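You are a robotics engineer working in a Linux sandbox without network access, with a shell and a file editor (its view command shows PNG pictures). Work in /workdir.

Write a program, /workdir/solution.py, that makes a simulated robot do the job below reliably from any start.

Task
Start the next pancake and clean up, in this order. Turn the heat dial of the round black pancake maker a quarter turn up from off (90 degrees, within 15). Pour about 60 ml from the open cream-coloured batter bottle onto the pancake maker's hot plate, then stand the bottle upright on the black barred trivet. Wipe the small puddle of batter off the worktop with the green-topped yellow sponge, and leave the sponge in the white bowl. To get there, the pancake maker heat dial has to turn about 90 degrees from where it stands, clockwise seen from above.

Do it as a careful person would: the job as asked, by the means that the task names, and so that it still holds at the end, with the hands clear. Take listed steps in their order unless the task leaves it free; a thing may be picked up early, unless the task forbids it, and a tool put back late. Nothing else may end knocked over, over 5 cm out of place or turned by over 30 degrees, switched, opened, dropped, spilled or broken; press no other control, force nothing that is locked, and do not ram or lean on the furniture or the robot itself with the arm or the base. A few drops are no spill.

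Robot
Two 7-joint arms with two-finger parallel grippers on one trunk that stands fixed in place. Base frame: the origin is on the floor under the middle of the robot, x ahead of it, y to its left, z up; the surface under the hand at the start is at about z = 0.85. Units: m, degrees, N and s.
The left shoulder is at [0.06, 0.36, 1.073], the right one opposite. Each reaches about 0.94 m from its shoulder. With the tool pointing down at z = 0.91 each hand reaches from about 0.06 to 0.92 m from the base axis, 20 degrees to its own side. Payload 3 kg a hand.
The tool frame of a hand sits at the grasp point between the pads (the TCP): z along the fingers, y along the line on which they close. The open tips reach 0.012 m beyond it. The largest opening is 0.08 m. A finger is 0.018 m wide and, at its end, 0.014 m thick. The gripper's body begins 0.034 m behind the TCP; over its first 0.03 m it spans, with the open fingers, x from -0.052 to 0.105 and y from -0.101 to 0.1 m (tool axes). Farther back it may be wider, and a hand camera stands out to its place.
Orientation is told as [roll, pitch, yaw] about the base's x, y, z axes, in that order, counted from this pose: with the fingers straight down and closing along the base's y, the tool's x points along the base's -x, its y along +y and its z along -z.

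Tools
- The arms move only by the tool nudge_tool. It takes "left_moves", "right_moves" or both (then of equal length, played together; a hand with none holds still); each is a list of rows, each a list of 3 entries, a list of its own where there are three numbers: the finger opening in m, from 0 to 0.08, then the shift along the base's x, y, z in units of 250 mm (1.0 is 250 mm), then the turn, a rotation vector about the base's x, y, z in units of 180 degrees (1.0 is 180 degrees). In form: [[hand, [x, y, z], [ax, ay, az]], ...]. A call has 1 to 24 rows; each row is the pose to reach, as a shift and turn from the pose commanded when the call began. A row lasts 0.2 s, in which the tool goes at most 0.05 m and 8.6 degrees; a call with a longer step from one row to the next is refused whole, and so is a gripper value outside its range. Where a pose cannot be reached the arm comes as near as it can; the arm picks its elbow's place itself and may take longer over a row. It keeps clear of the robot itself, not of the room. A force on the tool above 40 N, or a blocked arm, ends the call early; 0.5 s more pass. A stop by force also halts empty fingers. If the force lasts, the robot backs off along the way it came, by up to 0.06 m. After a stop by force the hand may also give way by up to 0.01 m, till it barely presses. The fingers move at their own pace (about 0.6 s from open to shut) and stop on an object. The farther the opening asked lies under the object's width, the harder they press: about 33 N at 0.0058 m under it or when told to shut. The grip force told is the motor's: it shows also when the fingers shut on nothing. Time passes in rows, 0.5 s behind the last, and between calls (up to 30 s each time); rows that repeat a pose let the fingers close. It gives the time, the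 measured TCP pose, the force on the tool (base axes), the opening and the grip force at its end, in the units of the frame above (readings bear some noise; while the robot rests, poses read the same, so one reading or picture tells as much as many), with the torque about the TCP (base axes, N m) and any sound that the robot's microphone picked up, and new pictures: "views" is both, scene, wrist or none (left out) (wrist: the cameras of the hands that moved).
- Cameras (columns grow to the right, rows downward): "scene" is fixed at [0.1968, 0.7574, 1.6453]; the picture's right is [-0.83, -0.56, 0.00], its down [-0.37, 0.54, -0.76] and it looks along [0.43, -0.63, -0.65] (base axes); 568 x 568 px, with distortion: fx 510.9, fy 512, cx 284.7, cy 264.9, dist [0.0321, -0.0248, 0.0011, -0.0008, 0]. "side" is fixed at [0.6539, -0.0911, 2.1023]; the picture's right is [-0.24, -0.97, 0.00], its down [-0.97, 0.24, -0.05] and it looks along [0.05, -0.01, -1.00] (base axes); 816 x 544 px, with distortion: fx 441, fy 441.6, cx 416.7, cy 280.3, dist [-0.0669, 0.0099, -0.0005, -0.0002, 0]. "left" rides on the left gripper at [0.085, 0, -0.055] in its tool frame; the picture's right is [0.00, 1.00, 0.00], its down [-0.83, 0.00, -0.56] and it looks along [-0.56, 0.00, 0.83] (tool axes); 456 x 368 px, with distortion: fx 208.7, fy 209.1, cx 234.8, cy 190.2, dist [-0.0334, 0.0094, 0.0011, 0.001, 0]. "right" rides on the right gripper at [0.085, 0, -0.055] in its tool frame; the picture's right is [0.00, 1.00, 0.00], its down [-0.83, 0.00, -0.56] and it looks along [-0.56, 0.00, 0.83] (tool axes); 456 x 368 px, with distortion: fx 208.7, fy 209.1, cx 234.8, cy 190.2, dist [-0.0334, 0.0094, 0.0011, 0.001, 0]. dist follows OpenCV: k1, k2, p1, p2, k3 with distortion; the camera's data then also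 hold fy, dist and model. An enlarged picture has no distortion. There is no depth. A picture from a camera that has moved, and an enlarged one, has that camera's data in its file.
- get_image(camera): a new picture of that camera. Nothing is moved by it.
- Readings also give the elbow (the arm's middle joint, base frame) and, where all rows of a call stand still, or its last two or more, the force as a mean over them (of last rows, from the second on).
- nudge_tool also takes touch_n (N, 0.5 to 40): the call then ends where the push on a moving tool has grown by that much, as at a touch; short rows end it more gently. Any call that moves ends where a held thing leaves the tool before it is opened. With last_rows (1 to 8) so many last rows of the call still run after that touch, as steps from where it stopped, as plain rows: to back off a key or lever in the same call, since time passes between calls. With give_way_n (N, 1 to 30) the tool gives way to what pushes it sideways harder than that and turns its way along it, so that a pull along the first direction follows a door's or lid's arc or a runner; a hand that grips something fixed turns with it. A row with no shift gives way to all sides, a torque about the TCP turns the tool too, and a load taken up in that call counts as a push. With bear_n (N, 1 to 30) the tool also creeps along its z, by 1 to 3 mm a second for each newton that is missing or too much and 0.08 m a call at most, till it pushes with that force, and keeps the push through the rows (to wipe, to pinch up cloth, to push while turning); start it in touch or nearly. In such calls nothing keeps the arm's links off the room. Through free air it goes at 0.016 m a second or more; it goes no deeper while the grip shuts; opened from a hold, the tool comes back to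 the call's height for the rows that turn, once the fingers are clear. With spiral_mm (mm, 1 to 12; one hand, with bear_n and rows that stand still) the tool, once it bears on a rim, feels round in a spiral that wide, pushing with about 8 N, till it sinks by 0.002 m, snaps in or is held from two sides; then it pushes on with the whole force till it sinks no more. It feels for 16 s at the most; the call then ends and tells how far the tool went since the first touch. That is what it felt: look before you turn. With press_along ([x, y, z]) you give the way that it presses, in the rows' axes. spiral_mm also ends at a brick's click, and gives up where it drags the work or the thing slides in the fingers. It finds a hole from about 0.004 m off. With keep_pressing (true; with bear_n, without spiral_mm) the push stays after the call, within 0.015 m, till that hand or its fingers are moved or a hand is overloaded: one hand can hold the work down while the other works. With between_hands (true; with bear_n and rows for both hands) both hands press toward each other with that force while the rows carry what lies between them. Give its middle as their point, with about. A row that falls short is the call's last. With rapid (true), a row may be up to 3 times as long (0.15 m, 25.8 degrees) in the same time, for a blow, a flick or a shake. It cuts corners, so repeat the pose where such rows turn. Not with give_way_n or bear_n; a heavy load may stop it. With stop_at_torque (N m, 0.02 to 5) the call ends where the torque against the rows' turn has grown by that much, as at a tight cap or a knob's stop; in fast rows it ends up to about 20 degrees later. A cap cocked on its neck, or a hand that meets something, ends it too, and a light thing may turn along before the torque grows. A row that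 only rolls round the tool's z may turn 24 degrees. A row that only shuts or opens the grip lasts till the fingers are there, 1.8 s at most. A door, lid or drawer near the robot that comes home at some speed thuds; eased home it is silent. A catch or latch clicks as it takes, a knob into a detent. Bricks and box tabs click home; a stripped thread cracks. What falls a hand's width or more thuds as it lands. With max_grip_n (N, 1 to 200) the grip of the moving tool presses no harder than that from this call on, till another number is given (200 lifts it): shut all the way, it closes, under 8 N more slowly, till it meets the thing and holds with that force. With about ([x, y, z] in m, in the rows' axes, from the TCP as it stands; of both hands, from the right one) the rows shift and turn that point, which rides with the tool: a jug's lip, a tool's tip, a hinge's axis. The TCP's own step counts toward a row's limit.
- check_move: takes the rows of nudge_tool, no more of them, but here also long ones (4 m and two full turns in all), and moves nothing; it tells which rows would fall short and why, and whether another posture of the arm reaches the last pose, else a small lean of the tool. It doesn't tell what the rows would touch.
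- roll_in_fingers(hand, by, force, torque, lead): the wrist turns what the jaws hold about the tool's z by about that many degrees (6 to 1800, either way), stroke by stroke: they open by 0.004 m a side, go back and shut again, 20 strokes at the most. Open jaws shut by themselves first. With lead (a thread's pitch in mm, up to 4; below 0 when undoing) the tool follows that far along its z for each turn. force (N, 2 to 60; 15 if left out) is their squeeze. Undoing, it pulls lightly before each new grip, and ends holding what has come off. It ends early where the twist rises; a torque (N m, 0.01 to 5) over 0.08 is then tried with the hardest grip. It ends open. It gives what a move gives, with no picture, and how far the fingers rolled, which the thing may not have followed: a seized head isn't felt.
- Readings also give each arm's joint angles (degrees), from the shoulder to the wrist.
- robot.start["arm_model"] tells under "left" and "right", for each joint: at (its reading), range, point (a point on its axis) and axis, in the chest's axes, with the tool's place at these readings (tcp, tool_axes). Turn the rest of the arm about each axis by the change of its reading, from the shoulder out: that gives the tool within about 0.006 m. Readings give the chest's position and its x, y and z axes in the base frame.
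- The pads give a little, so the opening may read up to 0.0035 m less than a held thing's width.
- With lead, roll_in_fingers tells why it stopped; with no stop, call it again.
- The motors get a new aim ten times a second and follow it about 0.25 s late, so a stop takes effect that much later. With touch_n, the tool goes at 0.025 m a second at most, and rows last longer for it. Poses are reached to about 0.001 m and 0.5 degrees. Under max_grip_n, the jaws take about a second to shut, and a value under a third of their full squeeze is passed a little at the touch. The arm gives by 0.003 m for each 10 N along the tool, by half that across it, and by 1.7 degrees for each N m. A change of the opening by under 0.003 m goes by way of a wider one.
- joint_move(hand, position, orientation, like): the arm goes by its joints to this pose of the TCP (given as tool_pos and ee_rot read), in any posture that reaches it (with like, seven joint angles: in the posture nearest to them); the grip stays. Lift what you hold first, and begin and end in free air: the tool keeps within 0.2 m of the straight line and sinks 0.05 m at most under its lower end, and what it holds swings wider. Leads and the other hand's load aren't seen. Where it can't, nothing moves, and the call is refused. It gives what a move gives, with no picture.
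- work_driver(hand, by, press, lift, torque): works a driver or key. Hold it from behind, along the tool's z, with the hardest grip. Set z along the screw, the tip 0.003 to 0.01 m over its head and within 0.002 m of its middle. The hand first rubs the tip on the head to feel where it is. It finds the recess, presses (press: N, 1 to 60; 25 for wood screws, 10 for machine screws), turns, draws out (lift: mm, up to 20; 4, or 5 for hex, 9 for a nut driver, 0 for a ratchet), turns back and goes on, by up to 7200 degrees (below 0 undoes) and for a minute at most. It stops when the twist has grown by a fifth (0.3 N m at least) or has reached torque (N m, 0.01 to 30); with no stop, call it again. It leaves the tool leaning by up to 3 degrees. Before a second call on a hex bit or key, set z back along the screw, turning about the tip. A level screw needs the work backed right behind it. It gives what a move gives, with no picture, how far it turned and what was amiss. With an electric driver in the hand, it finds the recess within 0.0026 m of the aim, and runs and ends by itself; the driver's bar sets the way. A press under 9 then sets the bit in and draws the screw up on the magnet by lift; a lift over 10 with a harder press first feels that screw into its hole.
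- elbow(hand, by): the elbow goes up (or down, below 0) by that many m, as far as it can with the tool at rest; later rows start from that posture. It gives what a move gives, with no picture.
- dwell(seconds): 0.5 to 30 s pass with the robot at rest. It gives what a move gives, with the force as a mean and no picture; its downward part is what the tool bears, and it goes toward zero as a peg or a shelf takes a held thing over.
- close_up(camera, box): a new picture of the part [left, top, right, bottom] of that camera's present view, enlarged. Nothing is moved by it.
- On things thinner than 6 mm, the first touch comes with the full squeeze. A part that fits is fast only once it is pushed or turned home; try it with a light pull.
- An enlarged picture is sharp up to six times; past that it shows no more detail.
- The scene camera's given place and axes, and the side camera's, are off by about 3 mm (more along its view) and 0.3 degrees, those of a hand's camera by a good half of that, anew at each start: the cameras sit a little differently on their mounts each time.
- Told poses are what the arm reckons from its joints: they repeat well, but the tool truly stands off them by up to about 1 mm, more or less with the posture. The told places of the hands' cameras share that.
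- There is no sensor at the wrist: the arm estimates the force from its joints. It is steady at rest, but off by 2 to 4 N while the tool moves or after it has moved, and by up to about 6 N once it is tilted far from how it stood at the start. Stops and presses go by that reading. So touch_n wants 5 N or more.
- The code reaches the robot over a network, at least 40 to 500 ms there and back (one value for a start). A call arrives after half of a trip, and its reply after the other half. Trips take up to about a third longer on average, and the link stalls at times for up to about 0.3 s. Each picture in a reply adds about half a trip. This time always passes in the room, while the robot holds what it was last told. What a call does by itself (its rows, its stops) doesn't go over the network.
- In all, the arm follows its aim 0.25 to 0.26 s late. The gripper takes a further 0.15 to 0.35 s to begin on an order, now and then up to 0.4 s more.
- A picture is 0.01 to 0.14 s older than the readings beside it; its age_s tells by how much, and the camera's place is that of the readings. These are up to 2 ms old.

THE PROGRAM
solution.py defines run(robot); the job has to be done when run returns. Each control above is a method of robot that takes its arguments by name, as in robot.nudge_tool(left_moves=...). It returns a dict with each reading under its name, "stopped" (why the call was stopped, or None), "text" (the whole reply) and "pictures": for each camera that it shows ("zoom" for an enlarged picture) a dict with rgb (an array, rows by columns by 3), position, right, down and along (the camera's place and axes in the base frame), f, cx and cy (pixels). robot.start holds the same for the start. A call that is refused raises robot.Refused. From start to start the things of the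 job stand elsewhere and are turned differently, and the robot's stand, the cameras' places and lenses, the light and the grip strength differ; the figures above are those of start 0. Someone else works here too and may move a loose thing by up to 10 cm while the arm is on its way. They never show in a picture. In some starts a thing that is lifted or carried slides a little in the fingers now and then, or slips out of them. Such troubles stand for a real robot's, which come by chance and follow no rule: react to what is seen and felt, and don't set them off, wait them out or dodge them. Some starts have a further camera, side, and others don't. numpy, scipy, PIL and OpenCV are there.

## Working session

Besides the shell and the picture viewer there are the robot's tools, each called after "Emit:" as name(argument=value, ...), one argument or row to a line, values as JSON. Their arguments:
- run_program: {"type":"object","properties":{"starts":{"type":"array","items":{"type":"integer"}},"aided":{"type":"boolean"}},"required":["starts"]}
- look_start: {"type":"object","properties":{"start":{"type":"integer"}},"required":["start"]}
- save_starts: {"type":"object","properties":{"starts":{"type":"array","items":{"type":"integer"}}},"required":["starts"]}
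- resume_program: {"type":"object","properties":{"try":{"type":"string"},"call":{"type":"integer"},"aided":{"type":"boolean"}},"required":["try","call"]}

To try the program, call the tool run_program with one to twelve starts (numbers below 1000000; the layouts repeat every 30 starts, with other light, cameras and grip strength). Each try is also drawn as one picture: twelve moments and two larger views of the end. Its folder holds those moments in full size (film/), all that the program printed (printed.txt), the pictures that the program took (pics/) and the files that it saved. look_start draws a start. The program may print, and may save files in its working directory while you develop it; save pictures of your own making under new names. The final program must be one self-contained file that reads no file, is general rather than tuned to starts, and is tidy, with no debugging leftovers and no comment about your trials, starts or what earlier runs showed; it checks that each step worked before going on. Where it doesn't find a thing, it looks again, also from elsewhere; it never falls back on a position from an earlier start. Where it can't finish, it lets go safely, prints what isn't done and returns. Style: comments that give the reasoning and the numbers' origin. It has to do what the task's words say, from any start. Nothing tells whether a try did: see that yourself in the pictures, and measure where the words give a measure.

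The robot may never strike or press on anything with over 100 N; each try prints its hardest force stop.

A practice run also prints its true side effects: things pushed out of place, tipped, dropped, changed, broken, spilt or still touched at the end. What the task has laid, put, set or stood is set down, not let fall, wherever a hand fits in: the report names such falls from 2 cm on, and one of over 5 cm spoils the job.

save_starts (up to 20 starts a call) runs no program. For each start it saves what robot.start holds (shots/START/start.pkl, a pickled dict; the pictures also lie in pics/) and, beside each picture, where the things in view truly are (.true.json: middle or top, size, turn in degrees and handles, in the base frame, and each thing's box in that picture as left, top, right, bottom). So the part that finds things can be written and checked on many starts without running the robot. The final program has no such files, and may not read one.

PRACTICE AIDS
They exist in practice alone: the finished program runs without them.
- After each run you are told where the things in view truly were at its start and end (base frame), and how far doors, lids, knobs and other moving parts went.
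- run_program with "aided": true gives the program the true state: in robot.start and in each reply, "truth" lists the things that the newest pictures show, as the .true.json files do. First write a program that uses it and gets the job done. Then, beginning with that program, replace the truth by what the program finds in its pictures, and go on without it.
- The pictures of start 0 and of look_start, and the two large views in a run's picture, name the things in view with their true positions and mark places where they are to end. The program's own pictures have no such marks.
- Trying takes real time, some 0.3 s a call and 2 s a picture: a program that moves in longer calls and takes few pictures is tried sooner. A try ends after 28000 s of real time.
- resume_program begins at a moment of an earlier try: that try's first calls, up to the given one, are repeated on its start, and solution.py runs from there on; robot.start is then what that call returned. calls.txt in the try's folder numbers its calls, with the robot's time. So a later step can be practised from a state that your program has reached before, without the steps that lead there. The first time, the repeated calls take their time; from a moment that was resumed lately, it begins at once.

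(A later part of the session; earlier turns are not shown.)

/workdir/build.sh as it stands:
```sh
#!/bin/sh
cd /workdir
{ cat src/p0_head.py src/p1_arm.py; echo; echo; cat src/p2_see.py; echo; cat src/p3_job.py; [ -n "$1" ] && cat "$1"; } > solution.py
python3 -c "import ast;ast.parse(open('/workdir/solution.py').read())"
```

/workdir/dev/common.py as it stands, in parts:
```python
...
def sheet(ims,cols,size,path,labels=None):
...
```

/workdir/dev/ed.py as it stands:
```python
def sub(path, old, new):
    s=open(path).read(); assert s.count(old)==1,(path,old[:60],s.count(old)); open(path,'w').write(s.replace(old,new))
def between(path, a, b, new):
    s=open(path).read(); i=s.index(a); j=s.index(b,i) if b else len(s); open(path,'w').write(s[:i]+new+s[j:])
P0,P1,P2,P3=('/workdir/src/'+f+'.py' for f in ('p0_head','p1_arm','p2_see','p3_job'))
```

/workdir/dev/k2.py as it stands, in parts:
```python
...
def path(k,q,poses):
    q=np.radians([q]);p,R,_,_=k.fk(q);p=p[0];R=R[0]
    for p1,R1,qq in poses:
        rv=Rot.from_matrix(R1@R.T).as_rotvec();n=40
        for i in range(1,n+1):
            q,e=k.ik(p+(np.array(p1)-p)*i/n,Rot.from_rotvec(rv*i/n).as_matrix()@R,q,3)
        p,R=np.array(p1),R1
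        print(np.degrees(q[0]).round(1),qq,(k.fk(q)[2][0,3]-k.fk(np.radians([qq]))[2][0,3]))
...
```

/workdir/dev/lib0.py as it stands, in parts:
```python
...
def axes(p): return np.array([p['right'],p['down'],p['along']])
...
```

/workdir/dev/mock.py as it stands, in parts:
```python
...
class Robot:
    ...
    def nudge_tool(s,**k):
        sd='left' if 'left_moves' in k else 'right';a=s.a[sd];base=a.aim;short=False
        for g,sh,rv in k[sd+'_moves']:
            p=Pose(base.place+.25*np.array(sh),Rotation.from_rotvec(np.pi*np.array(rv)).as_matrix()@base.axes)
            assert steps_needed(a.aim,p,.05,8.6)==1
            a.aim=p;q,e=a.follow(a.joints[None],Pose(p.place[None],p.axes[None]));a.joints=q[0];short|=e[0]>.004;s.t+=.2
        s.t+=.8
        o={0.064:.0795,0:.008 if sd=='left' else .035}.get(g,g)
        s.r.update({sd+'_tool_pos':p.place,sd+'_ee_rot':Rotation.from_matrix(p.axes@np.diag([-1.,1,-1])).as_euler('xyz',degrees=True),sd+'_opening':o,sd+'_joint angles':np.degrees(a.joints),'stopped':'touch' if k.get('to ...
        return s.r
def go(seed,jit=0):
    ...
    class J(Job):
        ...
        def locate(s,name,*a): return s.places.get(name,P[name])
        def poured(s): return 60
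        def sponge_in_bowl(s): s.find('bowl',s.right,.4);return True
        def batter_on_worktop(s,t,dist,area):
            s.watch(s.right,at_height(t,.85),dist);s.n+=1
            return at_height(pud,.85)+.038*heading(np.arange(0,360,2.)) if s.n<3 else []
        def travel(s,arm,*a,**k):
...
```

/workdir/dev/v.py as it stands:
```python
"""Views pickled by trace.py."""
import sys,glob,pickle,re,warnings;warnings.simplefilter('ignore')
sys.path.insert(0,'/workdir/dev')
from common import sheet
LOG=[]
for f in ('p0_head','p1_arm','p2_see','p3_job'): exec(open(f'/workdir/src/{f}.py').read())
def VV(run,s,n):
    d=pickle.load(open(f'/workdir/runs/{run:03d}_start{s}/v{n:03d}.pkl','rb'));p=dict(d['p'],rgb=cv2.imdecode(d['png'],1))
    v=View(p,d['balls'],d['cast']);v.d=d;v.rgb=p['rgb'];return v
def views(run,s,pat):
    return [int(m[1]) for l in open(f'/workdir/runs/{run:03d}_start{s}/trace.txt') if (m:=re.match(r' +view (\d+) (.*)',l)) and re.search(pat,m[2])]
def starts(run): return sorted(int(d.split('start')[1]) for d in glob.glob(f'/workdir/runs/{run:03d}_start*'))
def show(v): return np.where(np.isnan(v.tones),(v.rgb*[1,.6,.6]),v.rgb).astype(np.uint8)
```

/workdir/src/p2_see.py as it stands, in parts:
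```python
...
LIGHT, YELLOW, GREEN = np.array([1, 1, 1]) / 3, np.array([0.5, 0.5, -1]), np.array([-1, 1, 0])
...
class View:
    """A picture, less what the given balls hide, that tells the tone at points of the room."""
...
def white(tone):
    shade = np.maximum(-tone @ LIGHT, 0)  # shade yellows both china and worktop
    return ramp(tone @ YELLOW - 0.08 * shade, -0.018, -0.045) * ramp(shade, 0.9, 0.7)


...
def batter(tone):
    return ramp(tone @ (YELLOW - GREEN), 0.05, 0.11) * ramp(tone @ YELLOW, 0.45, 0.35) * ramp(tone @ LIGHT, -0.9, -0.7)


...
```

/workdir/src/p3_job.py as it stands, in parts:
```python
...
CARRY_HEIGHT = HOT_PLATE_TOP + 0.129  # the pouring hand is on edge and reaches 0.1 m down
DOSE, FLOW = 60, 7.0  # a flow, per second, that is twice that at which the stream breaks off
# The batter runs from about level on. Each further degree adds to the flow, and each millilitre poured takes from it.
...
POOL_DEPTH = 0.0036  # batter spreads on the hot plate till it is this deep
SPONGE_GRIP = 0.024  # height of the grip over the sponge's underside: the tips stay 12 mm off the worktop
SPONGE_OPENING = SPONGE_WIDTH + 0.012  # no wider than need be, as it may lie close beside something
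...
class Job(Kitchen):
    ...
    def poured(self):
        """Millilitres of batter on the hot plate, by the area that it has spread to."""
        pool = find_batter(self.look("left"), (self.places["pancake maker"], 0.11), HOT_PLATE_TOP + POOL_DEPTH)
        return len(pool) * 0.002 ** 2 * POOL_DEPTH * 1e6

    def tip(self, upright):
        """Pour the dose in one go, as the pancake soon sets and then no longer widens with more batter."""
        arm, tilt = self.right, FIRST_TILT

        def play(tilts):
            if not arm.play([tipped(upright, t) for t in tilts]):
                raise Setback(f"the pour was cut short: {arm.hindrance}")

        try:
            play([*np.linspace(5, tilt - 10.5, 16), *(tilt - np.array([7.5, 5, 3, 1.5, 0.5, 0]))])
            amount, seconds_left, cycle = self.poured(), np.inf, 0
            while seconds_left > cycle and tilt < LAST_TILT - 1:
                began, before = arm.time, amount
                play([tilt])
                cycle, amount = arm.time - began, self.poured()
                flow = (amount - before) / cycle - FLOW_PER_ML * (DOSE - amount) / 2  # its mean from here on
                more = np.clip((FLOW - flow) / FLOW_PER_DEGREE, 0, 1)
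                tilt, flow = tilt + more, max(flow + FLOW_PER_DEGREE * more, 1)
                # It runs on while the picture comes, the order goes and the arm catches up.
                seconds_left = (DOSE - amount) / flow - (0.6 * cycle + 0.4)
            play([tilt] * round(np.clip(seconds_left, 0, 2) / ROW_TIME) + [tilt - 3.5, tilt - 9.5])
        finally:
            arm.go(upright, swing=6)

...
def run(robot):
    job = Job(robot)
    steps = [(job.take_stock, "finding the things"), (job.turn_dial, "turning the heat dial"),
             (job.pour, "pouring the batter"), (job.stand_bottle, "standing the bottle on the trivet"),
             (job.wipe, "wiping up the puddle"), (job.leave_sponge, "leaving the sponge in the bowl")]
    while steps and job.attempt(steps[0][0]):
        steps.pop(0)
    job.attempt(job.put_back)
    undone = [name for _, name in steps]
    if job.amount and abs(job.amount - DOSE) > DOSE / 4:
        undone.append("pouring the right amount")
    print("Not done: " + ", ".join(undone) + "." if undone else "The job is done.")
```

```bash
cd /workdir && cat > /tmp/e.py <<'EOF'
import sys; sys.path.insert(0,'dev')
from ed import *
between(P3,'DOSE, FLOW = 60, 7.0','SPONGE_GRIP = ','''DOSE, LEAST_FLOW = 60, 7.0  # per second; at half of that the stream breaks off
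FIRST_TILT, LAST_TILT = 90.8, 96.0  # the batter starts to run just short of level, and each degree lets 25 ml out
POOL_DEPTH = 0.0031  # batter spreads on the hot plate till it is this deep, give or take a quarter
''')
between(P3,'            while seconds_left > cycle and','                # It runs on while','''            while seconds_left > cycle and tilt < LAST_TILT:
                began, before = arm.time, amount
                play([tilt])
                cycle, amount = arm.time - began, self.poured()
                flow = (amount - before) / cycle
                if flow < LEAST_FLOW:
                    tilt, flow = tilt + 0.5, LEAST_FLOW
''')
sub(P3,'abs(job.amount - DOSE) > DOSE / 4','abs(job.amount - DOSE) > DOSE / 3')
sub('dev/mock.py',"s.r.update({sd+'_tool_pos'","s.r.update({'t':s.t,sd+'_tool_pos'")
sub('dev/mock.py',"        def poured(s): return 60\n","        ml=0\n        def poured(s):\n            if s.right.aim.axes[2,0]<0: s.ml+=12\n            return s.ml\n")
EOF
python3 /tmp/e.py; ./build.sh dev/trace.py; (OMP_NUM_THREADS=1 OPENBLAS_NUM_THREADS=1 python3 dev/mock.py "range(100,190)" 0 1 0 > /tmp/mock_jit.txt 2>&1 &) ; sed -n '/def tip(/,/def pour(/p' src/p3_job.py
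```

```text
    def tip(self, upright):
        """Pour the dose in one go, as the pancake soon sets and then no longer widens with more batter."""
        arm, tilt = self.right, FIRST_TILT

        def play(tilts):
            if not arm.play([tipped(upright, t) for t in tilts]):
                raise Setback(f"the pour was cut short: {arm.hindrance}")

        try:
            play([*np.linspace(5, tilt - 10.5, 16), *(tilt - np.array([7.5, 5, 3, 1.5, 0.5, 0]))])
            amount, seconds_left, cycle = self.poured(), np.inf, 0
            while seconds_left > cycle and tilt < LAST_TILT:
                began, before = arm.time, amount
                play([tilt])
                cycle, amount = arm.time - began, self.poured()
                flow = (amount - before) / cycle
                if flow < LEAST_FLOW:
                    tilt, flow = tilt + 0.5, LEAST_FLOW
                # It runs on while the picture comes, the order goes and the arm catches up.
                seconds_left = (DOSE - amount) / flow - (0.6 * cycle + 0.4)
            play([tilt] * round(np.clip(seconds_left, 0, 2) / ROW_TIME) + [tilt - 3.5, tilt - 9.5])
        finally:
            arm.go(upright, swing=6)

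    def pour(self):
```

Emit:
run_program(
  starts=[45,46,47,48,49,50,51,52,53,54,55,56],
)

```text
start 45: the program ran to its end; ended at 290 s after 140 calls; force stops 0; side effects: none; picture: runs/026_start45/film.png
truly, at the start (base frame, m): pancake maker heat dial middle [0.556, 0.392, 0.894], turned to 0.0 degrees (shut 0.0, open 180.0); batter bottle middle [0.509, 0.048, 0.956], turned 80.0 degrees; pancake maker middle [0.709, 0.345, 0.883], turned 163.0 degrees; trivet middle [0.503, -0.324, 0.859], turned -166.0 degrees; sponge middle [0.64, -0.15, 0.866]; cereal bowl middle [0.789, -0.398, 0.884], turned -11.0 degrees
truly, at the end (base frame, m): pancake maker heat dial middle [0.556, 0.392, 0.894], turned to 89.4 degrees (shut 0.0, open 180.0); batter bottle middle [0.505, -0.326, 0.974], turned 87.0 degrees; pancake maker middle [0.709, 0.345, 0.883], turned 163.0 degrees; trivet middle [0.503, -0.324, 0.859], turned -167.0 degrees; sponge middle [0.79, -0.397, 0.89]; cereal bowl middle [0.789, -0.398, 0.884], turned -11.0 degrees; grey turner middle [0.945, -0.6, 0.879], turned 180.0 degrees
truly, parts that move: pancake maker heat dial turns from 0 (shut) to 180 (open) degrees: 0 at the start, 0 to 89.4 on the way, 89.4 at the end
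The heat dial stands at 88 degrees.
About 66 ml of batter are on the hot plate.
The bottle stands on the trivet.
The puddle is wiped up.
The sponge lies in the bowl.
The job is done.

start 46: the program ran to its end; ended at 229 s after 140 calls; force stops 0; side effects: none; picture: runs/026_start46/film.png
truly, at the start (base frame, m): pancake maker heat dial middle [0.506, 0.392, 0.894], turned to 0.0 degrees (shut 0.0, open 180.0); batter bottle middle [0.396, -0.039, 0.956], turned 99.0 degrees; pancake maker middle [0.659, 0.345, 0.883], turned 163.0 degrees; trivet middle [0.436, -0.371, 0.859], turned 7.0 degrees; sponge middle [0.649, -0.28, 0.866]; cereal bowl middle [0.807, -0.32, 0.884], turned 105.0 degrees; bottle cap middle [0.93, 0.13, 0.859], turned -180.0 degrees; pancake middle [0.756, -0.05, 0.86]
truly, at the end (base frame, m): pancake maker heat dial middle [0.506, 0.392, 0.894], turned to 89.7 degrees (shut 0.0, open 180.0); batter bottle middle [0.434, -0.371, 0.974], turned 56.0 degrees; pancake maker middle [0.659, 0.345, 0.883], turned 163.0 degrees; trivet middle [0.436, -0.371, 0.859], turned 7.0 degrees; sponge middle [0.808, -0.32, 0.891]; cereal bowl middle [0.807, -0.32, 0.884], turned 105.0 degrees; pancake middle [0.756, -0.05, 0.86]; dinner plate middle [0.755, -0.05, 0.861], turned 180.0 degrees
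truly, parts that move: pancake maker heat dial turns from 0 (shut) to 180 (open) degrees: 0 at the start, 0 to 90.9 on the way, 89.7 at the end
The heat dial stands at 89 degrees.
About 52 ml of batter are on the hot plate.
The bottle stands on the trivet.
The puddle is wiped up.
The sponge lies in the bowl.
The job is done.

start 47: the program ran to its end; ended at 231 s after 146 calls; force stops 0; side effects: none; picture: runs/026_start47/film.png
truly, at the start (base frame, m): pancake maker heat dial middle [0.506, 0.341, 0.894], turned to 0.0 degrees (shut 0.0, open 180.0); batter bottle middle [0.397, -0.045, 0.956], turned -43.0 degrees; pancake maker middle [0.659, 0.295, 0.883], turned 163.0 degrees; trivet middle [0.475, -0.356, 0.859], turned -9.0 degrees; sponge middle [0.59, -0.2, 0.866]; cereal bowl middle [0.68, -0.415, 0.884], turned 0.0 degrees; pancake middle [0.756, -0.1, 0.86]; dinner plate middle [0.755, -0.1, 0.861], turned 180.0 degrees
truly, at the end (base frame, m): pancake maker heat dial middle [0.506, 0.341, 0.894], turned to 89.7 degrees (shut 0.0, open 180.0); batter bottle middle [0.475, -0.351, 0.974], turned -52.0 degrees; pancake maker middle [0.659, 0.295, 0.883], turned 163.0 degrees; trivet middle [0.475, -0.356, 0.859], turned -9.0 degrees; sponge middle [0.68, -0.414, 0.891]; cereal bowl middle [0.68, -0.415, 0.884], turned 0.0 degrees; pancake middle [0.756, -0.1, 0.86]; dinner plate middle [0.755, -0.1, 0.861], turned 180.0 degrees
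truly, parts that move: pancake maker heat dial turns from 0 (shut) to 180 (open) degrees: 0 at the start, 0 to 89.7 on the way, 89.7 at the end
The heat dial stands at 90 degrees.
About 59 ml of batter are on the hot plate.
The bottle stands on the trivet.
The puddle is wiped up.
The sponge lies in the bowl.
The job is done.

start 48: the program ran to its end; ended at 265 s after 151 calls; force stops 0; side effects: none; picture: runs/026_start48/film.png
truly, at the start (base frame, m): pancake maker heat dial middle [0.556, 0.392, 0.894], turned to 0.0 degrees (shut 0.0, open 180.0); batter bottle middle [0.61, 0.076, 0.956], turned -90.0 degrees; pancake maker middle [0.709, 0.345, 0.883], turned 163.0 degrees; trivet middle [0.503, -0.404, 0.859], turned 155.0 degrees; sponge middle [0.471, -0.208, 0.866]; cereal bowl middle [0.727, -0.394, 0.884], turned -81.0 degrees
truly, at the end (base frame, m): pancake maker heat dial middle [0.555, 0.392, 0.894], turned to 89.5 degrees (shut 0.0, open 180.0); batter bottle middle [0.502, -0.401, 0.974], turned -111.0 degrees; pancake maker middle [0.709, 0.345, 0.883], turned 163.0 degrees; trivet middle [0.503, -0.404, 0.859], turned 155.0 degrees; sponge middle [0.729, -0.394, 0.891]; cereal bowl middle [0.727, -0.394, 0.884], turned -81.0 degrees; pancake middle [0.806, -0.05, 0.86]
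truly, parts that move: pancake maker heat dial turns from 0 (shut) to 180 (open) degrees: 0 at the start, 0 to 89.5 on the way, 89.5 at the end
The heat dial stands at 89 degrees.
About 54 ml of batter are on the hot plate.
The bottle stands on the trivet.
The puddle is wiped up.
The sponge lies in the bowl.
The job is done.

start 49: the program ran to its end; ended at 238 s after 156 calls; force stops 0; side effects: none; picture: runs/026_start49/film.png
truly, at the start (base frame, m): pancake maker heat dial middle [0.556, 0.342, 0.894], turned to 0.0 degrees (shut 0.0, open 180.0); batter bottle middle [0.443, -0.135, 0.956], turned -119.0 degrees; pancake maker middle [0.709, 0.295, 0.883], turned 163.0 degrees; trivet middle [0.51, -0.3, 0.859], turned -180.0 degrees; sponge middle [0.64, -0.2, 0.866]; cereal bowl middle [0.732, -0.379, 0.884], turned -133.0 degrees
truly, at the end (base frame, m): pancake maker heat dial middle [0.556, 0.341, 0.894], turned to 89.5 degrees (shut 0.0, open 180.0); batter bottle middle [0.507, -0.301, 0.974], turned -89.0 degrees; pancake maker middle [0.709, 0.295, 0.883], turned 163.0 degrees; trivet middle [0.51, -0.3, 0.859], turned 180.0 degrees; sponge middle [0.735, -0.379, 0.891]; cereal bowl middle [0.732, -0.379, 0.884], turned -133.0 degrees; pancake middle [0.806, -0.1, 0.86]; dinner plate middle [0.805, -0.1, 0.861], turned -180.0 degrees
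truly, parts that move: pancake maker heat dial turns from 0 (shut) to 180 (open) degrees: 0 at the start, 0 to 89.5 on the way, 89.5 at the end
The heat dial stands at 89 degrees.
About 54 ml of batter are on the hot plate.
The bottle stands on the trivet.
The puddle is wiped up.
The sponge lies in the bowl.
The job is done.

start 50: the program ran to its end; ended at 278 s after 146 calls; force stops 0; side effects: none; picture: runs/026_start50/film.png
truly, at the start (base frame, m): pancake maker heat dial middle [0.556, 0.292, 0.894], turned to 0.0 degrees (shut 0.0, open 180.0); batter bottle middle [0.471, -0.03, 0.956], turned 76.0 degrees; pancake maker middle [0.709, 0.245, 0.883], turned 163.0 degrees; trivet middle [0.586, -0.461, 0.859], turned -24.0 degrees; sponge middle [0.521, -0.264, 0.866]; cereal bowl middle [0.852, -0.474, 0.884], turned -80.0 degrees; pancake middle [0.806, -0.15, 0.86]; dinner plate middle [0.805, -0.15, 0.861], turned 180.0 degrees
truly, at the end (base frame, m): pancake maker heat dial middle [0.556, 0.292, 0.894], turned to 88.9 degrees (shut 0.0, open 180.0); batter bottle middle [0.584, -0.459, 0.974], turned 86.0 degrees; pancake maker middle [0.709, 0.245, 0.883], turned 163.0 degrees; trivet middle [0.586, -0.461, 0.859], turned -24.0 degrees; sponge middle [0.858, -0.475, 0.891]; cereal bowl middle [0.852, -0.474, 0.884], turned -80.0 degrees; pancake middle [0.806, -0.15, 0.86]; dinner plate middle [0.805, -0.15, 0.861], turned 180.0 degrees; grey turner middle [0.945, -0.7, 0.879], turned 180.0 degrees
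truly, parts that move: pancake maker heat dial turns from 0 (shut) to 180 (open) degrees: 0 at the start, 0 to 88.9 on the way, 88.9 at the end
The heat dial stands at 88 degrees.
About 56 ml of batter are on the hot plate.
The bottle stands on the trivet.
The puddle is wiped up.
The sponge lies in the bowl.
The job is done.

start 51: the program ran to its end; ended at 234 s after 140 calls; force stops 0; side effects: none; picture: runs/026_start51/film.png
truly, at the start (base frame, m): pancake maker heat dial middle [0.506, 0.342, 0.894], turned to 0.0 degrees (shut 0.0, open 180.0); batter bottle middle [0.558, 0.006, 0.956], turned -99.0 degrees; pancake maker middle [0.659, 0.295, 0.883], turned 163.0 degrees; trivet middle [0.446, -0.373, 0.859], turned -110.0 degrees; sponge middle [0.59, -0.2, 0.866]; cereal bowl middle [0.767, -0.48, 0.884], turned 70.0 degrees
truly, at the end (base frame, m): pancake maker heat dial middle [0.506, 0.342, 0.894], turned to 90.4 degrees (shut 0.0, open 180.0); batter bottle middle [0.448, -0.376, 0.974], turned -125.0 degrees; pancake maker middle [0.659, 0.295, 0.883], turned 163.0 degrees; trivet middle [0.446, -0.373, 0.859], turned -110.0 degrees; sponge middle [0.77, -0.481, 0.891]; cereal bowl middle [0.767, -0.48, 0.884], turned 70.0 degrees; grey turner middle [0.895, -0.65, 0.879], turned 180.0 degrees
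truly, parts that move: pancake maker heat dial turns from 0 (shut) to 180 (open) degrees: 0 at the start, 0 to 90.4 on the way, 90.4 at the end
The heat dial stands at 90 degrees.
About 55 ml of batter are on the hot plate.
The bottle stands on the trivet.
The puddle is wiped up.
The sponge lies in the bowl.
The job is done.

start 52: the program ran to its end; ended at 240 s after 140 calls; force stops 0; side effects: none; picture: runs/026_start52/film.png
truly, at the start (base frame, m): pancake maker heat dial middle [0.506, 0.341, 0.894], turned to 0.0 degrees (shut 0.0, open 180.0); batter bottle middle [0.531, 0.018, 0.956], turned -30.0 degrees; pancake maker middle [0.659, 0.295, 0.883], turned 163.0 degrees; trivet middle [0.487, -0.484, 0.859], turned -151.0 degrees; sponge middle [0.707, -0.328, 0.866]; cereal bowl middle [0.888, -0.349, 0.884], turned -88.0 degrees; pancake middle [0.756, -0.1, 0.86]; dinner plate middle [0.755, -0.1, 0.861], turned 180.0 degrees
truly, at the end (base frame, m): pancake maker heat dial middle [0.506, 0.341, 0.894], turned to 90.9 degrees (shut 0.0, open 180.0); batter bottle middle [0.489, -0.483, 0.974], turned -59.0 degrees; pancake maker middle [0.659, 0.295, 0.883], turned 163.0 degrees; trivet middle [0.487, -0.484, 0.859], turned -151.0 degrees; sponge middle [0.896, -0.357, 0.893]; cereal bowl middle [0.888, -0.349, 0.884], turned -88.0 degrees; pancake middle [0.756, -0.1, 0.86]; dinner plate middle [0.755, -0.1, 0.861], turned 180.0 degrees; grey turner middle [0.895, -0.65, 0.879], turned 180.0 degrees
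truly, parts that move: pancake maker heat dial turns from 0 (shut) to 180 (open) degrees: 0 at the start, 0 to 91 on the way, 90.9 at the end
The heat dial stands at 92 degrees.
About 52 ml of batter are on the hot plate.
The bottle stands on the trivet.
The puddle is wiped up.
The sponge lies in the bowl.
The job is done.

start 53: the program ran to its end; ended at 350 s after 179 calls; force stops 0; side effects: none; picture: runs/026_start53/film.png
truly, at the start (base frame, m): pancake maker heat dial middle [0.606, 0.341, 0.894], turned to 0.0 degrees (shut 0.0, open 180.0); batter bottle middle [0.643, 0.011, 0.956], turned 145.0 degrees; pancake maker middle [0.759, 0.295, 0.883], turned 163.0 degrees; trivet middle [0.548, -0.439, 0.859], turned -7.0 degrees; sponge middle [0.69, -0.2, 0.866]; cereal bowl middle [0.851, -0.358, 0.884], turned -161.0 degrees
truly, at the end (base frame, m): pancake maker heat dial middle [0.606, 0.341, 0.894], turned to 89.2 degrees (shut 0.0, open 180.0); batter bottle middle [0.552, -0.443, 0.974], turned 137.0 degrees; pancake maker middle [0.759, 0.294, 0.883], turned 163.0 degrees; trivet middle [0.548, -0.439, 0.859], turned -7.0 degrees; sponge middle [0.855, -0.359, 0.891]; cereal bowl middle [0.851, -0.358, 0.884], turned -161.0 degrees; pancake middle [0.856, -0.1, 0.86]; dinner plate middle [0.855, -0.1, 0.861], turned 180.0 degrees
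truly, parts that move: pancake maker heat dial turns from 0 (shut) to 180 (open) degrees: 0 at the start, 0 to 89.2 on the way, 89.2 at the end; top tool unit drawer slides from 0 (shut) to 475 (open) mm: 0 at the start, 0 to 0 on the way, 0 at the end; second tool unit drawer slides from 0 (shut) to 475 (open) mm: 0 at the start, 0 to 0 on the way, 0 at the end
The heat dial stands at 88 degrees.
Setback: the bottle has slid toward the finger tips.
About 56 ml of batter are on the hot plate.
The bottle stands on the trivet.
The puddle is wiped up.
The sponge lies in the bowl.
The job is done.

start 54: the program ran to its end; ended at 246 s after 160 calls; force stops 0; side effects: sponge is still touched; sponge was laid on the spill, not wiped over it; picture: runs/026_start54/film.png
truly, at the start (base frame, m): pancake maker heat dial middle [0.556, 0.341, 0.894], turned to 0.0 degrees (shut 0.0, open 180.0); batter bottle middle [0.449, -0.013, 0.956], turned -81.0 degrees; pancake maker middle [0.709, 0.295, 0.883], turned 163.0 degrees; trivet middle [0.491, -0.437, 0.859], turned 73.0 degrees; sponge middle [0.485, -0.25, 0.866]; cereal bowl middle [0.923, -0.428, 0.884], turned -52.0 degrees
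truly, at the end (base frame, m): pancake maker heat dial middle [0.556, 0.341, 0.894], turned to 89.8 degrees (shut 0.0, open 180.0); batter bottle middle [0.492, -0.434, 0.974], turned -110.0 degrees; pancake maker middle [0.709, 0.295, 0.883], turned 163.0 degrees; trivet middle [0.491, -0.437, 0.859], turned 73.0 degrees; sponge middle [0.925, -0.42, 1.011]; cereal bowl middle [0.923, -0.428, 0.884], turned -52.0 degrees; grey turner middle [0.945, -0.65, 0.879], turned 180.0 degrees; pancake middle [0.806, -0.1, 0.86]; dinner plate middle [0.805, -0.1, 0.861], turned 180.0 degrees
truly, parts that move: pancake maker heat dial turns from 0 (shut) to 180 (open) degrees: 0 at the start, 0 to 89.8 on the way, 89.8 at the end
The heat dial stands at 90 degrees.
About 65 ml of batter are on the hot plate.
The bottle stands on the trivet.
Setback: the right arm has no clear way.
The puddle is wiped up.
Setback: the bowl is no longer where it was.
Setback: the bowl is no longer where it was.

start 55: the program ran to its end; ended at 296 s after 193 calls; force stops 0; side effects: none; picture: runs/026_start55/film.png
truly, at the start (base frame, m): pancake maker heat dial middle [0.606, 0.342, 0.894], turned to 0.0 degrees (shut 0.0, open 180.0); batter bottle middle [0.502, -0.082, 0.956], turned -93.0 degrees; pancake maker middle [0.759, 0.295, 0.883], turned 163.0 degrees; trivet middle [0.546, -0.546, 0.859], turned 111.0 degrees; sponge middle [0.618, -0.217, 0.866]; cereal bowl middle [0.862, -0.458, 0.884], turned -139.0 degrees
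truly, at the end (base frame, m): pancake maker heat dial middle [0.606, 0.342, 0.894], turned to 88.9 degrees (shut 0.0, open 180.0); batter bottle middle [0.545, -0.543, 0.974], turned -74.0 degrees; pancake maker middle [0.759, 0.295, 0.883], turned 163.0 degrees; trivet middle [0.546, -0.546, 0.859], turned 111.0 degrees; sponge middle [0.867, -0.46, 0.891]; cereal bowl middle [0.862, -0.458, 0.884], turned -139.0 degrees
truly, parts that move: pancake maker heat dial turns from 0 (shut) to 180 (open) degrees: 0 at the start, 0 to 88.9 on the way, 88.9 at the end
The heat dial stands at 88 degrees.
Setback: the bottle has slid toward the finger tips.
Setback: the bottle has slipped out of the hand.
About 59 ml of batter are on the hot plate.
The bottle stands on the trivet.
The puddle is wiped up.
The sponge lies in the bowl.
The job is done.

start 56: the program ran to its end; ended at 272 s after 157 calls; force stops 0; side effects: none; picture: runs/026_start56/film.png
truly, at the start (base frame, m): pancake maker heat dial middle [0.556, 0.292, 0.894], turned to 0.0 degrees (shut 0.0, open 180.0); batter bottle middle [0.461, -0.073, 0.956], turned -116.0 degrees; pancake maker middle [0.709, 0.245, 0.883], turned 163.0 degrees; trivet middle [0.53, -0.402, 0.859], turned -89.0 degrees; sponge middle [0.452, -0.259, 0.866]; cereal bowl middle [0.716, -0.523, 0.884], turned 97.0 degrees; pancake middle [0.806, -0.15, 0.86]; dinner plate middle [0.805, -0.15, 0.861], turned 180.0 degrees
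truly, at the end (base frame, m): pancake maker heat dial middle [0.556, 0.292, 0.894], turned to 89.1 degrees (shut 0.0, open 180.0); batter bottle middle [0.526, -0.404, 0.974], turned -159.0 degrees; pancake maker middle [0.709, 0.245, 0.883], turned 163.0 degrees; trivet middle [0.53, -0.402, 0.859], turned -89.0 degrees; sponge middle [0.717, -0.524, 0.891]; cereal bowl middle [0.716, -0.523, 0.884], turned 97.0 degrees; grey turner middle [0.945, -0.7, 0.879], turned 180.0 degrees
truly, parts that move: pancake maker heat dial turns from 0 (shut) to 180 (open) degrees: 0 at the start, 0 to 89.1 on the way, 89.1 at the end
The heat dial stands at 88 degrees.
About 55 ml of batter are on the hot plate.
The bottle stands on the trivet.
The puddle is wiped up.
The sponge lies in the bowl.
The job is done.
```

```bash
cd /workdir; sed -n '/>> The bottle stands/,$p' runs/026_start54/trace.txt | grep -v " l \[" | cut -c1-150 | head -100; echo; grep -B8 "slipped out" runs/026_start55/trace.txt | cut -c1-150
```

```text
>> The bottle stands on the trivet.
      t140.4 r [ 0.6002 -0.3799  1.2501] F[-1.9  0.3 -0.3] o0.0799  
  travel park/r [None, 0.93, 0.0, 0.04, 1.0, 1.0] q[-5. -3.  3. 96.  0. 87. -2.] [ 0.6002 -0.3799  1.2501]
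      t141.2 r [ 0.6001 -0.38    1.2501] F[-1.6  0.3 -0.2] o0.0799  
      t144.8 r [ 0.5628 -0.0499  1.2183] F[-1.2 -0.8  0.4] o0.0799  
  travel watch/r [None, 0.93, 5.0, 0.021, 56.0, 80.0] q[ 15.  20.  18.  69.   4. 108.  33.] [ 0.5628 -0.0499  1.2183]
   view 32 right batter_on_worktop find_puddle
    locate dinner plate 0.6 [ 0.803 -0.099  0.872] [0.77]
    batter 567.2 cm2 [ 0.6755 -0.3807  0.85  ]
      t148.4 r [ 0.5063 -0.2509  1.2183] F[-0.6  2.9 -0.2] o0.0721  
  travel watch/r [None, 0.93, 5.0, 0.044, 59.0, 80.0] q[  2.  -6.   9. 101.   5. 103.  11.] [ 0.5063 -0.2509  1.2183]
   view 33 right find take_sponge
    locate dinner plate 0.6 [ 0.803 -0.1    0.872] [0.863]
    locate bottle 0.6 [ 0.491 -0.43   0.868] [0.951 0.703]
    locate sponge 0.6 [ 0.4831 -0.2489 85.2527] [0.06  0.089]
      t153.8 r [ 0.4825 -0.2484  0.9936] F[-0.1 -0.5  1.1] o0.0721  
  travel take_sponge/r [None, 0.93, 0.0, 0.014, 7.0, 10.0] q[ 11. -13.   4. 145.   1.  47. -71.] [ 0.4825 -0.2484  0.9936]
      t154.6 r [ 0.4827 -0.2485  0.9938] F[-0.2 -0.4  0.7] o0.0721  
   view 34 right take_sponge wipe
    locate sponge 0.35 [ 0.4846 -0.2511 83.9611] [0.061 0.091]
      t156.2 r [ 0.4845 -0.2514  0.9136] F[-0.8  0.1  1. ] o0.0721  
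   view 35 right take_sponge wipe
    locate sponge 0.35 [ 0.4843 -0.253  84.1312] [0.06 0.09]
      t157.1 r [ 0.4844 -0.2529  0.9035] F[-0.9  0.6  1.2] o0.0721  
      t159.1 r [ 0.4844 -0.2528  0.8742] F[0.9 1.  2. ] o0.0721  
      t162.8 r [ 0.4843 -0.253   0.8745] F[-0.6  1.   2.6] o0.0401  
      t164.2 r [ 0.4837 -0.2528  0.9341] F[ 0.9  0.  -0.5] o0.0360  
      t170.4 r [ 0.6062 -0.3226  1.0557] F[1. 0. 0.] o0.0326  
      t173.7 r [ 0.6756 -0.3631  1.1237] F[-1.5  1.3 -0.5] o0.0326  
  travel watch/r [None, 0.93, 12.0, 0.029, 14.0, 80.0] q[  1.  10.   3.  97. -13.  73.  97.] [ 0.6756 -0.3631  1.1237]
   view 36 right batter_on_worktop wipe
    batter 18.6 cm2 [ 0.7531 -0.4611  0.85  ]
      t179.3 r [ 0.7611 -0.5106  0.9339] F[ 0.3  0.1 -0.7] o0.0326  
  travel stroke_over/r [None, 0.93, 5.0, 0.025, 3.0, 12.0] q[-20.  38.  10.  84.  -7.  58.  -8.] [ 0.7611 -0.5106  0.9339]
      t180.9 r [ 0.7612 -0.5102  0.879 ] F[-0.2  0.4  0.6] o0.0326  
      t182.2 r [ 0.7616 -0.5103  0.8736] F[-1.2  1.   3.4] o0.0330  
      t185.6 r [ 0.7611 -0.4209  0.8702] F[-0.5 -4.8  5.7] o0.0330  
      t186.7 r [ 0.7605 -0.4183  0.8918] F[-0.4  0.8 -0.2] o0.0326  
      t188.0 r [ 0.745  -0.4021  0.8787] F[ 0.2 -0.2  3.5] o0.0326  
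      t189.4 r [ 0.745  -0.4023  0.8753] F[-0.4  0.3  4.3] o0.0326  
      t192.8 r [ 0.746  -0.4936  0.8701] F[-0.1  4.9  7.1] o0.0330  
      t193.9 r [ 0.745  -0.4956  0.8913] F[ 0.1 -0.3  0.1] o0.0326  
      t194.8 r [ 0.7453 -0.496   0.9314] F[0. 1. 0.] o0.0326  
      t198.4 r [ 0.7288 -0.3806  1.1195] F[-0.1  0.  -0.6] o0.0326  
  travel watch/r [None, 0.93, 5.0, 0.026, 53.0, 80.0] q[-11.  23.  12.  80.  -5.  81.   1.] [ 0.7288 -0.3806  1.1195]
   view 37 right batter_on_worktop wipe
    locate dinner plate 0.6 [ 0.8036 -0.1004  0.872 ] [0.67]
    batter 119.1 cm2 [ 0.686  -0.4413  0.85  ]
  travel stroke_over/r FAILED the right arm has no clear way q[-11.  23.  12.  80.  -5.  81.   1.]
>> Setback: the right arm has no clear way.
  travel park/l [None, 0.93, 0.0, 0.048, 1.0, 1.0] q[  0. -20. -26. 111.  -9.  87. -24.] [0.45   0.6001 1.25  ]
      t208.8 r [ 0.5997 -0.3804  1.2502] F[0.  0.8 0.6] o0.0326  
  travel park/r [None, 0.93, 0.0, 0.04, 1.0, 1.0] q[-14.  -3.  11.  96.   0.  87.  -3.] [ 0.5997 -0.3804  1.2502]
      t212.0 r [ 0.7296 -0.381   1.1192] F[-1.   0.4 -0.6] o0.0326  
  travel watch/r [None, 0.93, 5.0, 0.026, 55.0, 80.0] q[-11.  23.  11.  79.  -4.  81.   1.] [ 0.7296 -0.381   1.1192]
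   view 38 right batter_on_worktop wipe
    batter 0.0 cm2 
>> The puddle is wiped up.
      t215.6 r [ 0.8008 -0.4208  1.1514] F[ 0.7  0.4 -0.8] o0.0326  
  travel watch/r [None, 0.93, 25.0, 0.045, 18.0, 80.0] q[-14.  19.  11.  90.  -2.  44.  -4.] [ 0.8008 -0.4208  1.1514]
   view 39 right find leave_sponge
    locate bowl 0.35 [ 0.9227 -0.4257  0.918 ] [0.469]
      t224.4 r [ 0.9184 -0.4207  1.0213] F[ 0.5 -1.2  1. ] o0.0326  
  travel leave_sponge/r [None, 0.93, 17.0, 0.006, 13.0, 35.0] q[-7. 60.  8. 38. -6. 62. -3.] [ 0.9184 -0.4207  1.0213]
   view 40 right leave_sponge attempt
    locate bowl 0.35 None [0.148]
>> Setback: the bowl is no longer where it was.
  travel park/l [None, 0.93, 0.0, 0.048, 1.0, 1.0] q[  0. -20. -26. 111.  -9.  87. -24.] [0.45   0.6001 1.25  ]
      t228.9 r [ 0.9099 -0.4211  1.0446] F[ 0.9  0.7 -1.4] o0.0326  
      t233.2 r [ 0.5995 -0.3798  1.2505] F[-0.6 -0.6  0.5] o0.0326  
  travel park/r [None, 0.93, 0.0, 0.027, 1.0, 1.0] q[-14.  -3.  11.  96.   1.  87.  -2.] [ 0.5995 -0.3798  1.2505]
      t236.9 r [ 0.8011 -0.4214  1.151 ] F[ 1.5 -0.9  0.5] o0.0326  
  travel watch/r [None, 0.93, 25.0, 0.045, 18.0, 80.0] q[-13.  19.  10.  90.  -1.  44.  -4.] [ 0.8011 -0.4214  1.151 ]
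   view 41 right find leave_sponge
    locate bowl 0.35 [ 0.922 -0.426  0.918] [0.451]
      t246.1 r [ 0.9183 -0.4204  1.0205] F[0.1 0.  0.1] o0.0326  
  travel leave_sponge/r [None, 0.93, 17.0, 0.006, 13.0, 35.0] q[-7. 60.  7. 38. -5. 62. -3.] [ 0.9183 -0.4204  1.0205]
   view 42 right leave_sponge attempt
    locate bowl 0.35 None [0.216]
>> Setback: the bowl is no longer where it was.

      t110.7 r [0.6715 0.0812 1.0487] F[-0.1 -1.8 -1.8] o0.0640 stopped in row 8 (right hand): the held thing left the tool; the commanded pose is now
  travel carry_bottle_over/r FAILED the right arm did not get through: stopped in row 8 (right hand): the held thing left the tool; the commanded pose
      t114.4 l [0.6992 0.3352 1.2584] F[ 0.1 -0.4 -0.1] o0.0799  
  travel watch/l [None, 0.93, 14.0, 0.016, 34.0, 80.0] q[ 24.  25. -32.  59.  11. 102. -34.] [0.6992 0.3352 1.2584]
   view 20 left find pour
    locate pancake maker 0.6 [0.7778 0.2903 0.912 ] [0.775]
      t118.1 r [0.7613 0.1544 1.0469] F[ 2.1 -2.3  6.9] o0.0641  
  travel pour/r [None, 0.93, 0.0, 0.01, 5.0, 5.0] q[  28.   50.   22.   72. -130.   58.  -55.] [0.7613 0.1544 1.0469]
>> Setback: the bottle has slipped out of the hand.
```

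```bash
cd /workdir && cat > /tmp/c.py <<'EOF'
import sys;sys.path.insert(0,'/workdir/dev')
from v import *
ims=[];lab=[]
for n in views(26,54,'right'):
    v=VV(26,54,n);own=View(dict(v.d['p'],rgb=v.rgb),v.d['balls']).cast
    print(n,v.cast.round(3),own.round(3),'dY',round((own-v.cast)@YELLOW,3),'dY-G',round((own-v.cast)@(YELLOW-GREEN),3))
    if n in(3,32,37,39):
        ims+=[show(v),(np.dstack([np.nan_to_num(batter(v.tones)),np.nan_to_num(white(v.tones)),0*v.tones[...,0]>-1])*[255,255,80]).astype(np.uint8)];lab+=[n,'']
sheet(ims,4,(400,324),'/workdir/view/a.png',lab)
EOF
python3 /tmp/c.py;  grep -B22 -A3 "held thing left" runs/026_start55/trace.txt | cut -c1-170 | head -50; grep -A22 "slipped out" runs/026_start55/trace.txt | cut -c1-150
```

```text
3 [ 0.047  0.043 -0.09 ] [ 0.047  0.043 -0.09 ] dY 0.0 dY-G 0.0
4 [ 0.047  0.043 -0.09 ] [ 0.043  0.039 -0.082] dY -0.012 dY-G -0.012
5 [ 0.047  0.043 -0.09 ] [ 0.025  0.023 -0.048] dY -0.062 dY-G -0.064
13 [ 0.047  0.043 -0.09 ] [ 0.035  0.033 -0.068] dY -0.032 dY-G -0.034
14 [ 0.047  0.043 -0.09 ] [ 0.078  0.037 -0.114] dY 0.037 dY-G 0.074
15 [ 0.047  0.043 -0.09 ] [ 0.044  0.043 -0.086] dY -0.005 dY-G -0.007
16 [ 0.047  0.043 -0.09 ] [ 0.034  0.033 -0.068] dY -0.033 dY-G -0.036
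17 [ 0.047  0.043 -0.09 ] [ 0.077  0.036 -0.113] dY 0.035 dY-G 0.072
18 [ 0.047  0.043 -0.09 ] [ 0.011  0.011 -0.022] dY -0.101 dY-G -0.105
20 [ 0.047  0.043 -0.09 ] [ 0.046  0.045 -0.09 ] dY 0.001 dY-G -0.002
28 [ 0.047  0.043 -0.09 ] [ 0.056  0.05  -0.106] dY 0.025 dY-G 0.026
31 [ 0.047  0.043 -0.09 ] [ 0.034  0.033 -0.066] dY -0.035 dY-G -0.038
32 [ 0.047  0.043 -0.09 ] [ 0.045  0.042 -0.087] dY -0.003 dY-G -0.005
33 [ 0.047  0.043 -0.09 ] [ 0.04   0.037 -0.077] dY -0.018 dY-G -0.02
34 [ 0.047  0.043 -0.09 ] [ 0.026  0.025 -0.051] dY -0.058 dY-G -0.061
35 [ 0.047  0.043 -0.09 ] [ 0.012  0.012 -0.024] dY -0.098 dY-G -0.102
36 [ 0.047  0.043 -0.09 ] [ 0.038  0.037 -0.074] dY -0.023 dY-G -0.026
37 [ 0.047  0.043 -0.09 ] [ 0.064  0.043 -0.107] dY 0.026 dY-G 0.042
38 [ 0.047  0.043 -0.09 ] [ 0.033  0.032 -0.065] dY -0.037 dY-G -0.04
39 [ 0.047  0.043 -0.09 ] [ 0.038  0.035 -0.073] dY -0.024 dY-G -0.026
40 [ 0.047  0.043 -0.09 ] [ 0.084  0.029 -0.113] dY 0.035 dY-G 0.086
41 [ 0.047  0.043 -0.09 ] [ 0.04   0.036 -0.076] dY -0.021 dY-G -0.021
42 [ 0.047  0.043 -0.09 ] [ 0.052  0.041 -0.093] dY 0.005 dY-G 0.012
      t83.6 r [ 0.4934 -0.073   0.9454] F[-1.4  0.8  1.3] o0.0770  
      t85.1 r [ 0.4928 -0.0736  0.9454] F[-0.2 -0.1  0. ] o0.0799  
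      t85.9 r [ 0.4836 -0.0621  0.9455] F[ 0.3 -1.2  0.3] o0.0799  
      t86.9 r [ 0.4806 -0.0637  0.9447] F[-1.  -2.2  1.3] o0.0799  
      t88.7 r [ 0.4963 -0.0795  0.9449] F[-2.3 -0.1  2.3] o0.0799  
      t90.0 r [ 0.4963 -0.0796  0.9452] F[-1.2 -0.6  4.1] o0.0795  
      t91.2 r [ 0.4971 -0.0795  0.9552] F[-0.4 -1.1 -2.8] o0.0795  
      t93.0 r [ 0.4971 -0.0796  1.0446] F[-0.3 -0.9 -4.7] o0.0795  
   view 18 right check_pinch take_bottle
    bottle_sag -0.01 []
      t97.4 l [0.6985 0.3327 1.2589] F[-0.9 -0.8  0.5] o0.0799  
  travel watch/l [None, 0.93, 14.0, 0.016, 39.0, 80.0] q[ 24.  25. -32.  60.  11. 102. -33.] [0.6985 0.3327 1.2589]
   view 19 left find pour
    locate pancake maker 0.6 [0.7774 0.2906 0.912 ] [0.806]
    locate sponge 0.6 [  0.6144  -0.2062 171.1708] [0.055 0.081]
      t103.1 r [0.7602 0.1555 1.0449] F[ 0.2 -1.8 -3.5] o0.0741  
  travel pour/r [None, 0.93, 0.0, 0.01, 5.0, 5.0] q[  28.   50.   22.   72. -130.   58.  -55.] [0.7602 0.1555 1.0449]
>> Setback: the bottle has slid toward the finger tips.
      t104.1 l [0.6985 0.3329 1.2588] F[ 0.  -0.9  0.4] o0.0799  
      t107.4 l [0.4504 0.5999 1.2498] F[-1.  -0.4 -0.6] o0.0799  
  travel park/l [None, 0.93, 0.0, 0.033, 1.0, 1.0] q[ 20. -25. -40. 111. -16.  89. -17.] [0.4504 0.5999 1.2498]
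      t108.2 l [0.4501 0.6001 1.2499] F[-0.8  0.3  0.3] o0.0799  
      t110.7 r [0.6715 0.0812 1.0487] F[-0.1 -1.8 -1.8] o0.0640 stopped in row 8 (right hand): the held thing left the tool; the commanded pose is now the measured one ['
  travel carry_bottle_over/r FAILED the right arm did not get through: stopped in row 8 (right hand): the held thing left the tool; the commanded pose is now the measured
      t114.4 l [0.6992 0.3352 1.2584] F[ 0.1 -0.4 -0.1] o0.0799  
  travel watch/l [None, 0.93, 14.0, 0.016, 34.0, 80.0] q[ 24.  25. -32.  59.  11. 102. -34.] [0.6992 0.3352 1.2584]
   view 20 left find pour
>> Setback: the bottle has slipped out of the hand.
      t119.9 r [0.7616 0.1542 1.0469] F[ 0.3 -2.   1.2] o0.0799  
      t120.9 l [0.6994 0.3355 1.2594] F[-1.2  0.5 -1.2] o0.0799  
      t124.2 l [0.4493 0.6002 1.2501] F[-0.4 -0.1 -0.4] o0.0799  
  travel park/l [None, 0.93, 0.0, 0.033, 1.0, 1.0] q[ 18. -25. -39. 111. -15.  89. -18.] [0.4493 0.6002 1.2501]
      t125.0 l [0.4497 0.5999 1.2501] F[-0.5  0.9 -0.7] o0.0799  
      t130.8 r [ 0.6191 -0.3183  1.2251] F[1.4 0.7 2. ] o0.0799  
      t132.2 r [ 0.6005 -0.3802  1.2482] F[0.8 0.9 0.8] o0.0799  
  travel park/r [None, 0.93, 0.0, 0.038, 1.0, 1.0] q[-18.  -3.  15.  96.   1.  87.  -3.] [ 0.6005 -0.3802  1.2482]
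      t133.6 r [ 0.6004 -0.3792  1.25  ] F[-0.2  0.7  0.9] o0.0799  
      t135.2 l [0.4502 0.6    1.2501] F[-1.2 -0.1 -0.3] o0.0799  
  travel park/l [None, 0.93, 0.0, 0.048, 1.0, 1.0] q[ 18. -25. -39. 111. -15.  89. -18.] [0.4502 0.6    1.2501]
      t135.9 l [0.4502 0.6    1.2501] F[-0.7 -0.2  0.1] o0.0799  
      t139.3 r [ 0.5284 -0.093   1.2687] F[-0.2  1.3  2. ] o0.0799  
  travel watch/r [None, 0.93, 5.0, 0.023, 56.0, 80.0] q[ 14.  11.  15.  73.   6. 113.  30.] [ 0.5284 -0.093   1.2687]
   view 21 right find take_bottle
    locate trivet 0.6 [ 0.542 -0.541  0.868] [0.77]
    locate dinner plate 0.6 [ 0.847 -0.102  0.872] [0.94]
    locate sponge 0.6 [  0.6125  -0.2173 169.3115] [0.06 0.09]
    locate bottle 0.35 None [0.3  0.19]
      t144.5 r [ 0.495  -0.1283  1.2587] F[0.5 2.  2. ] o0.0799  
  travel watch/r [None, 0.93, 17.0, 0.043, 56.0, 80.0] q[ 13.  -9.  15. 100.   0.  92. -33.] [ 0.495  -0.1283  1.2587]
   view 22 right find take_bottle
```

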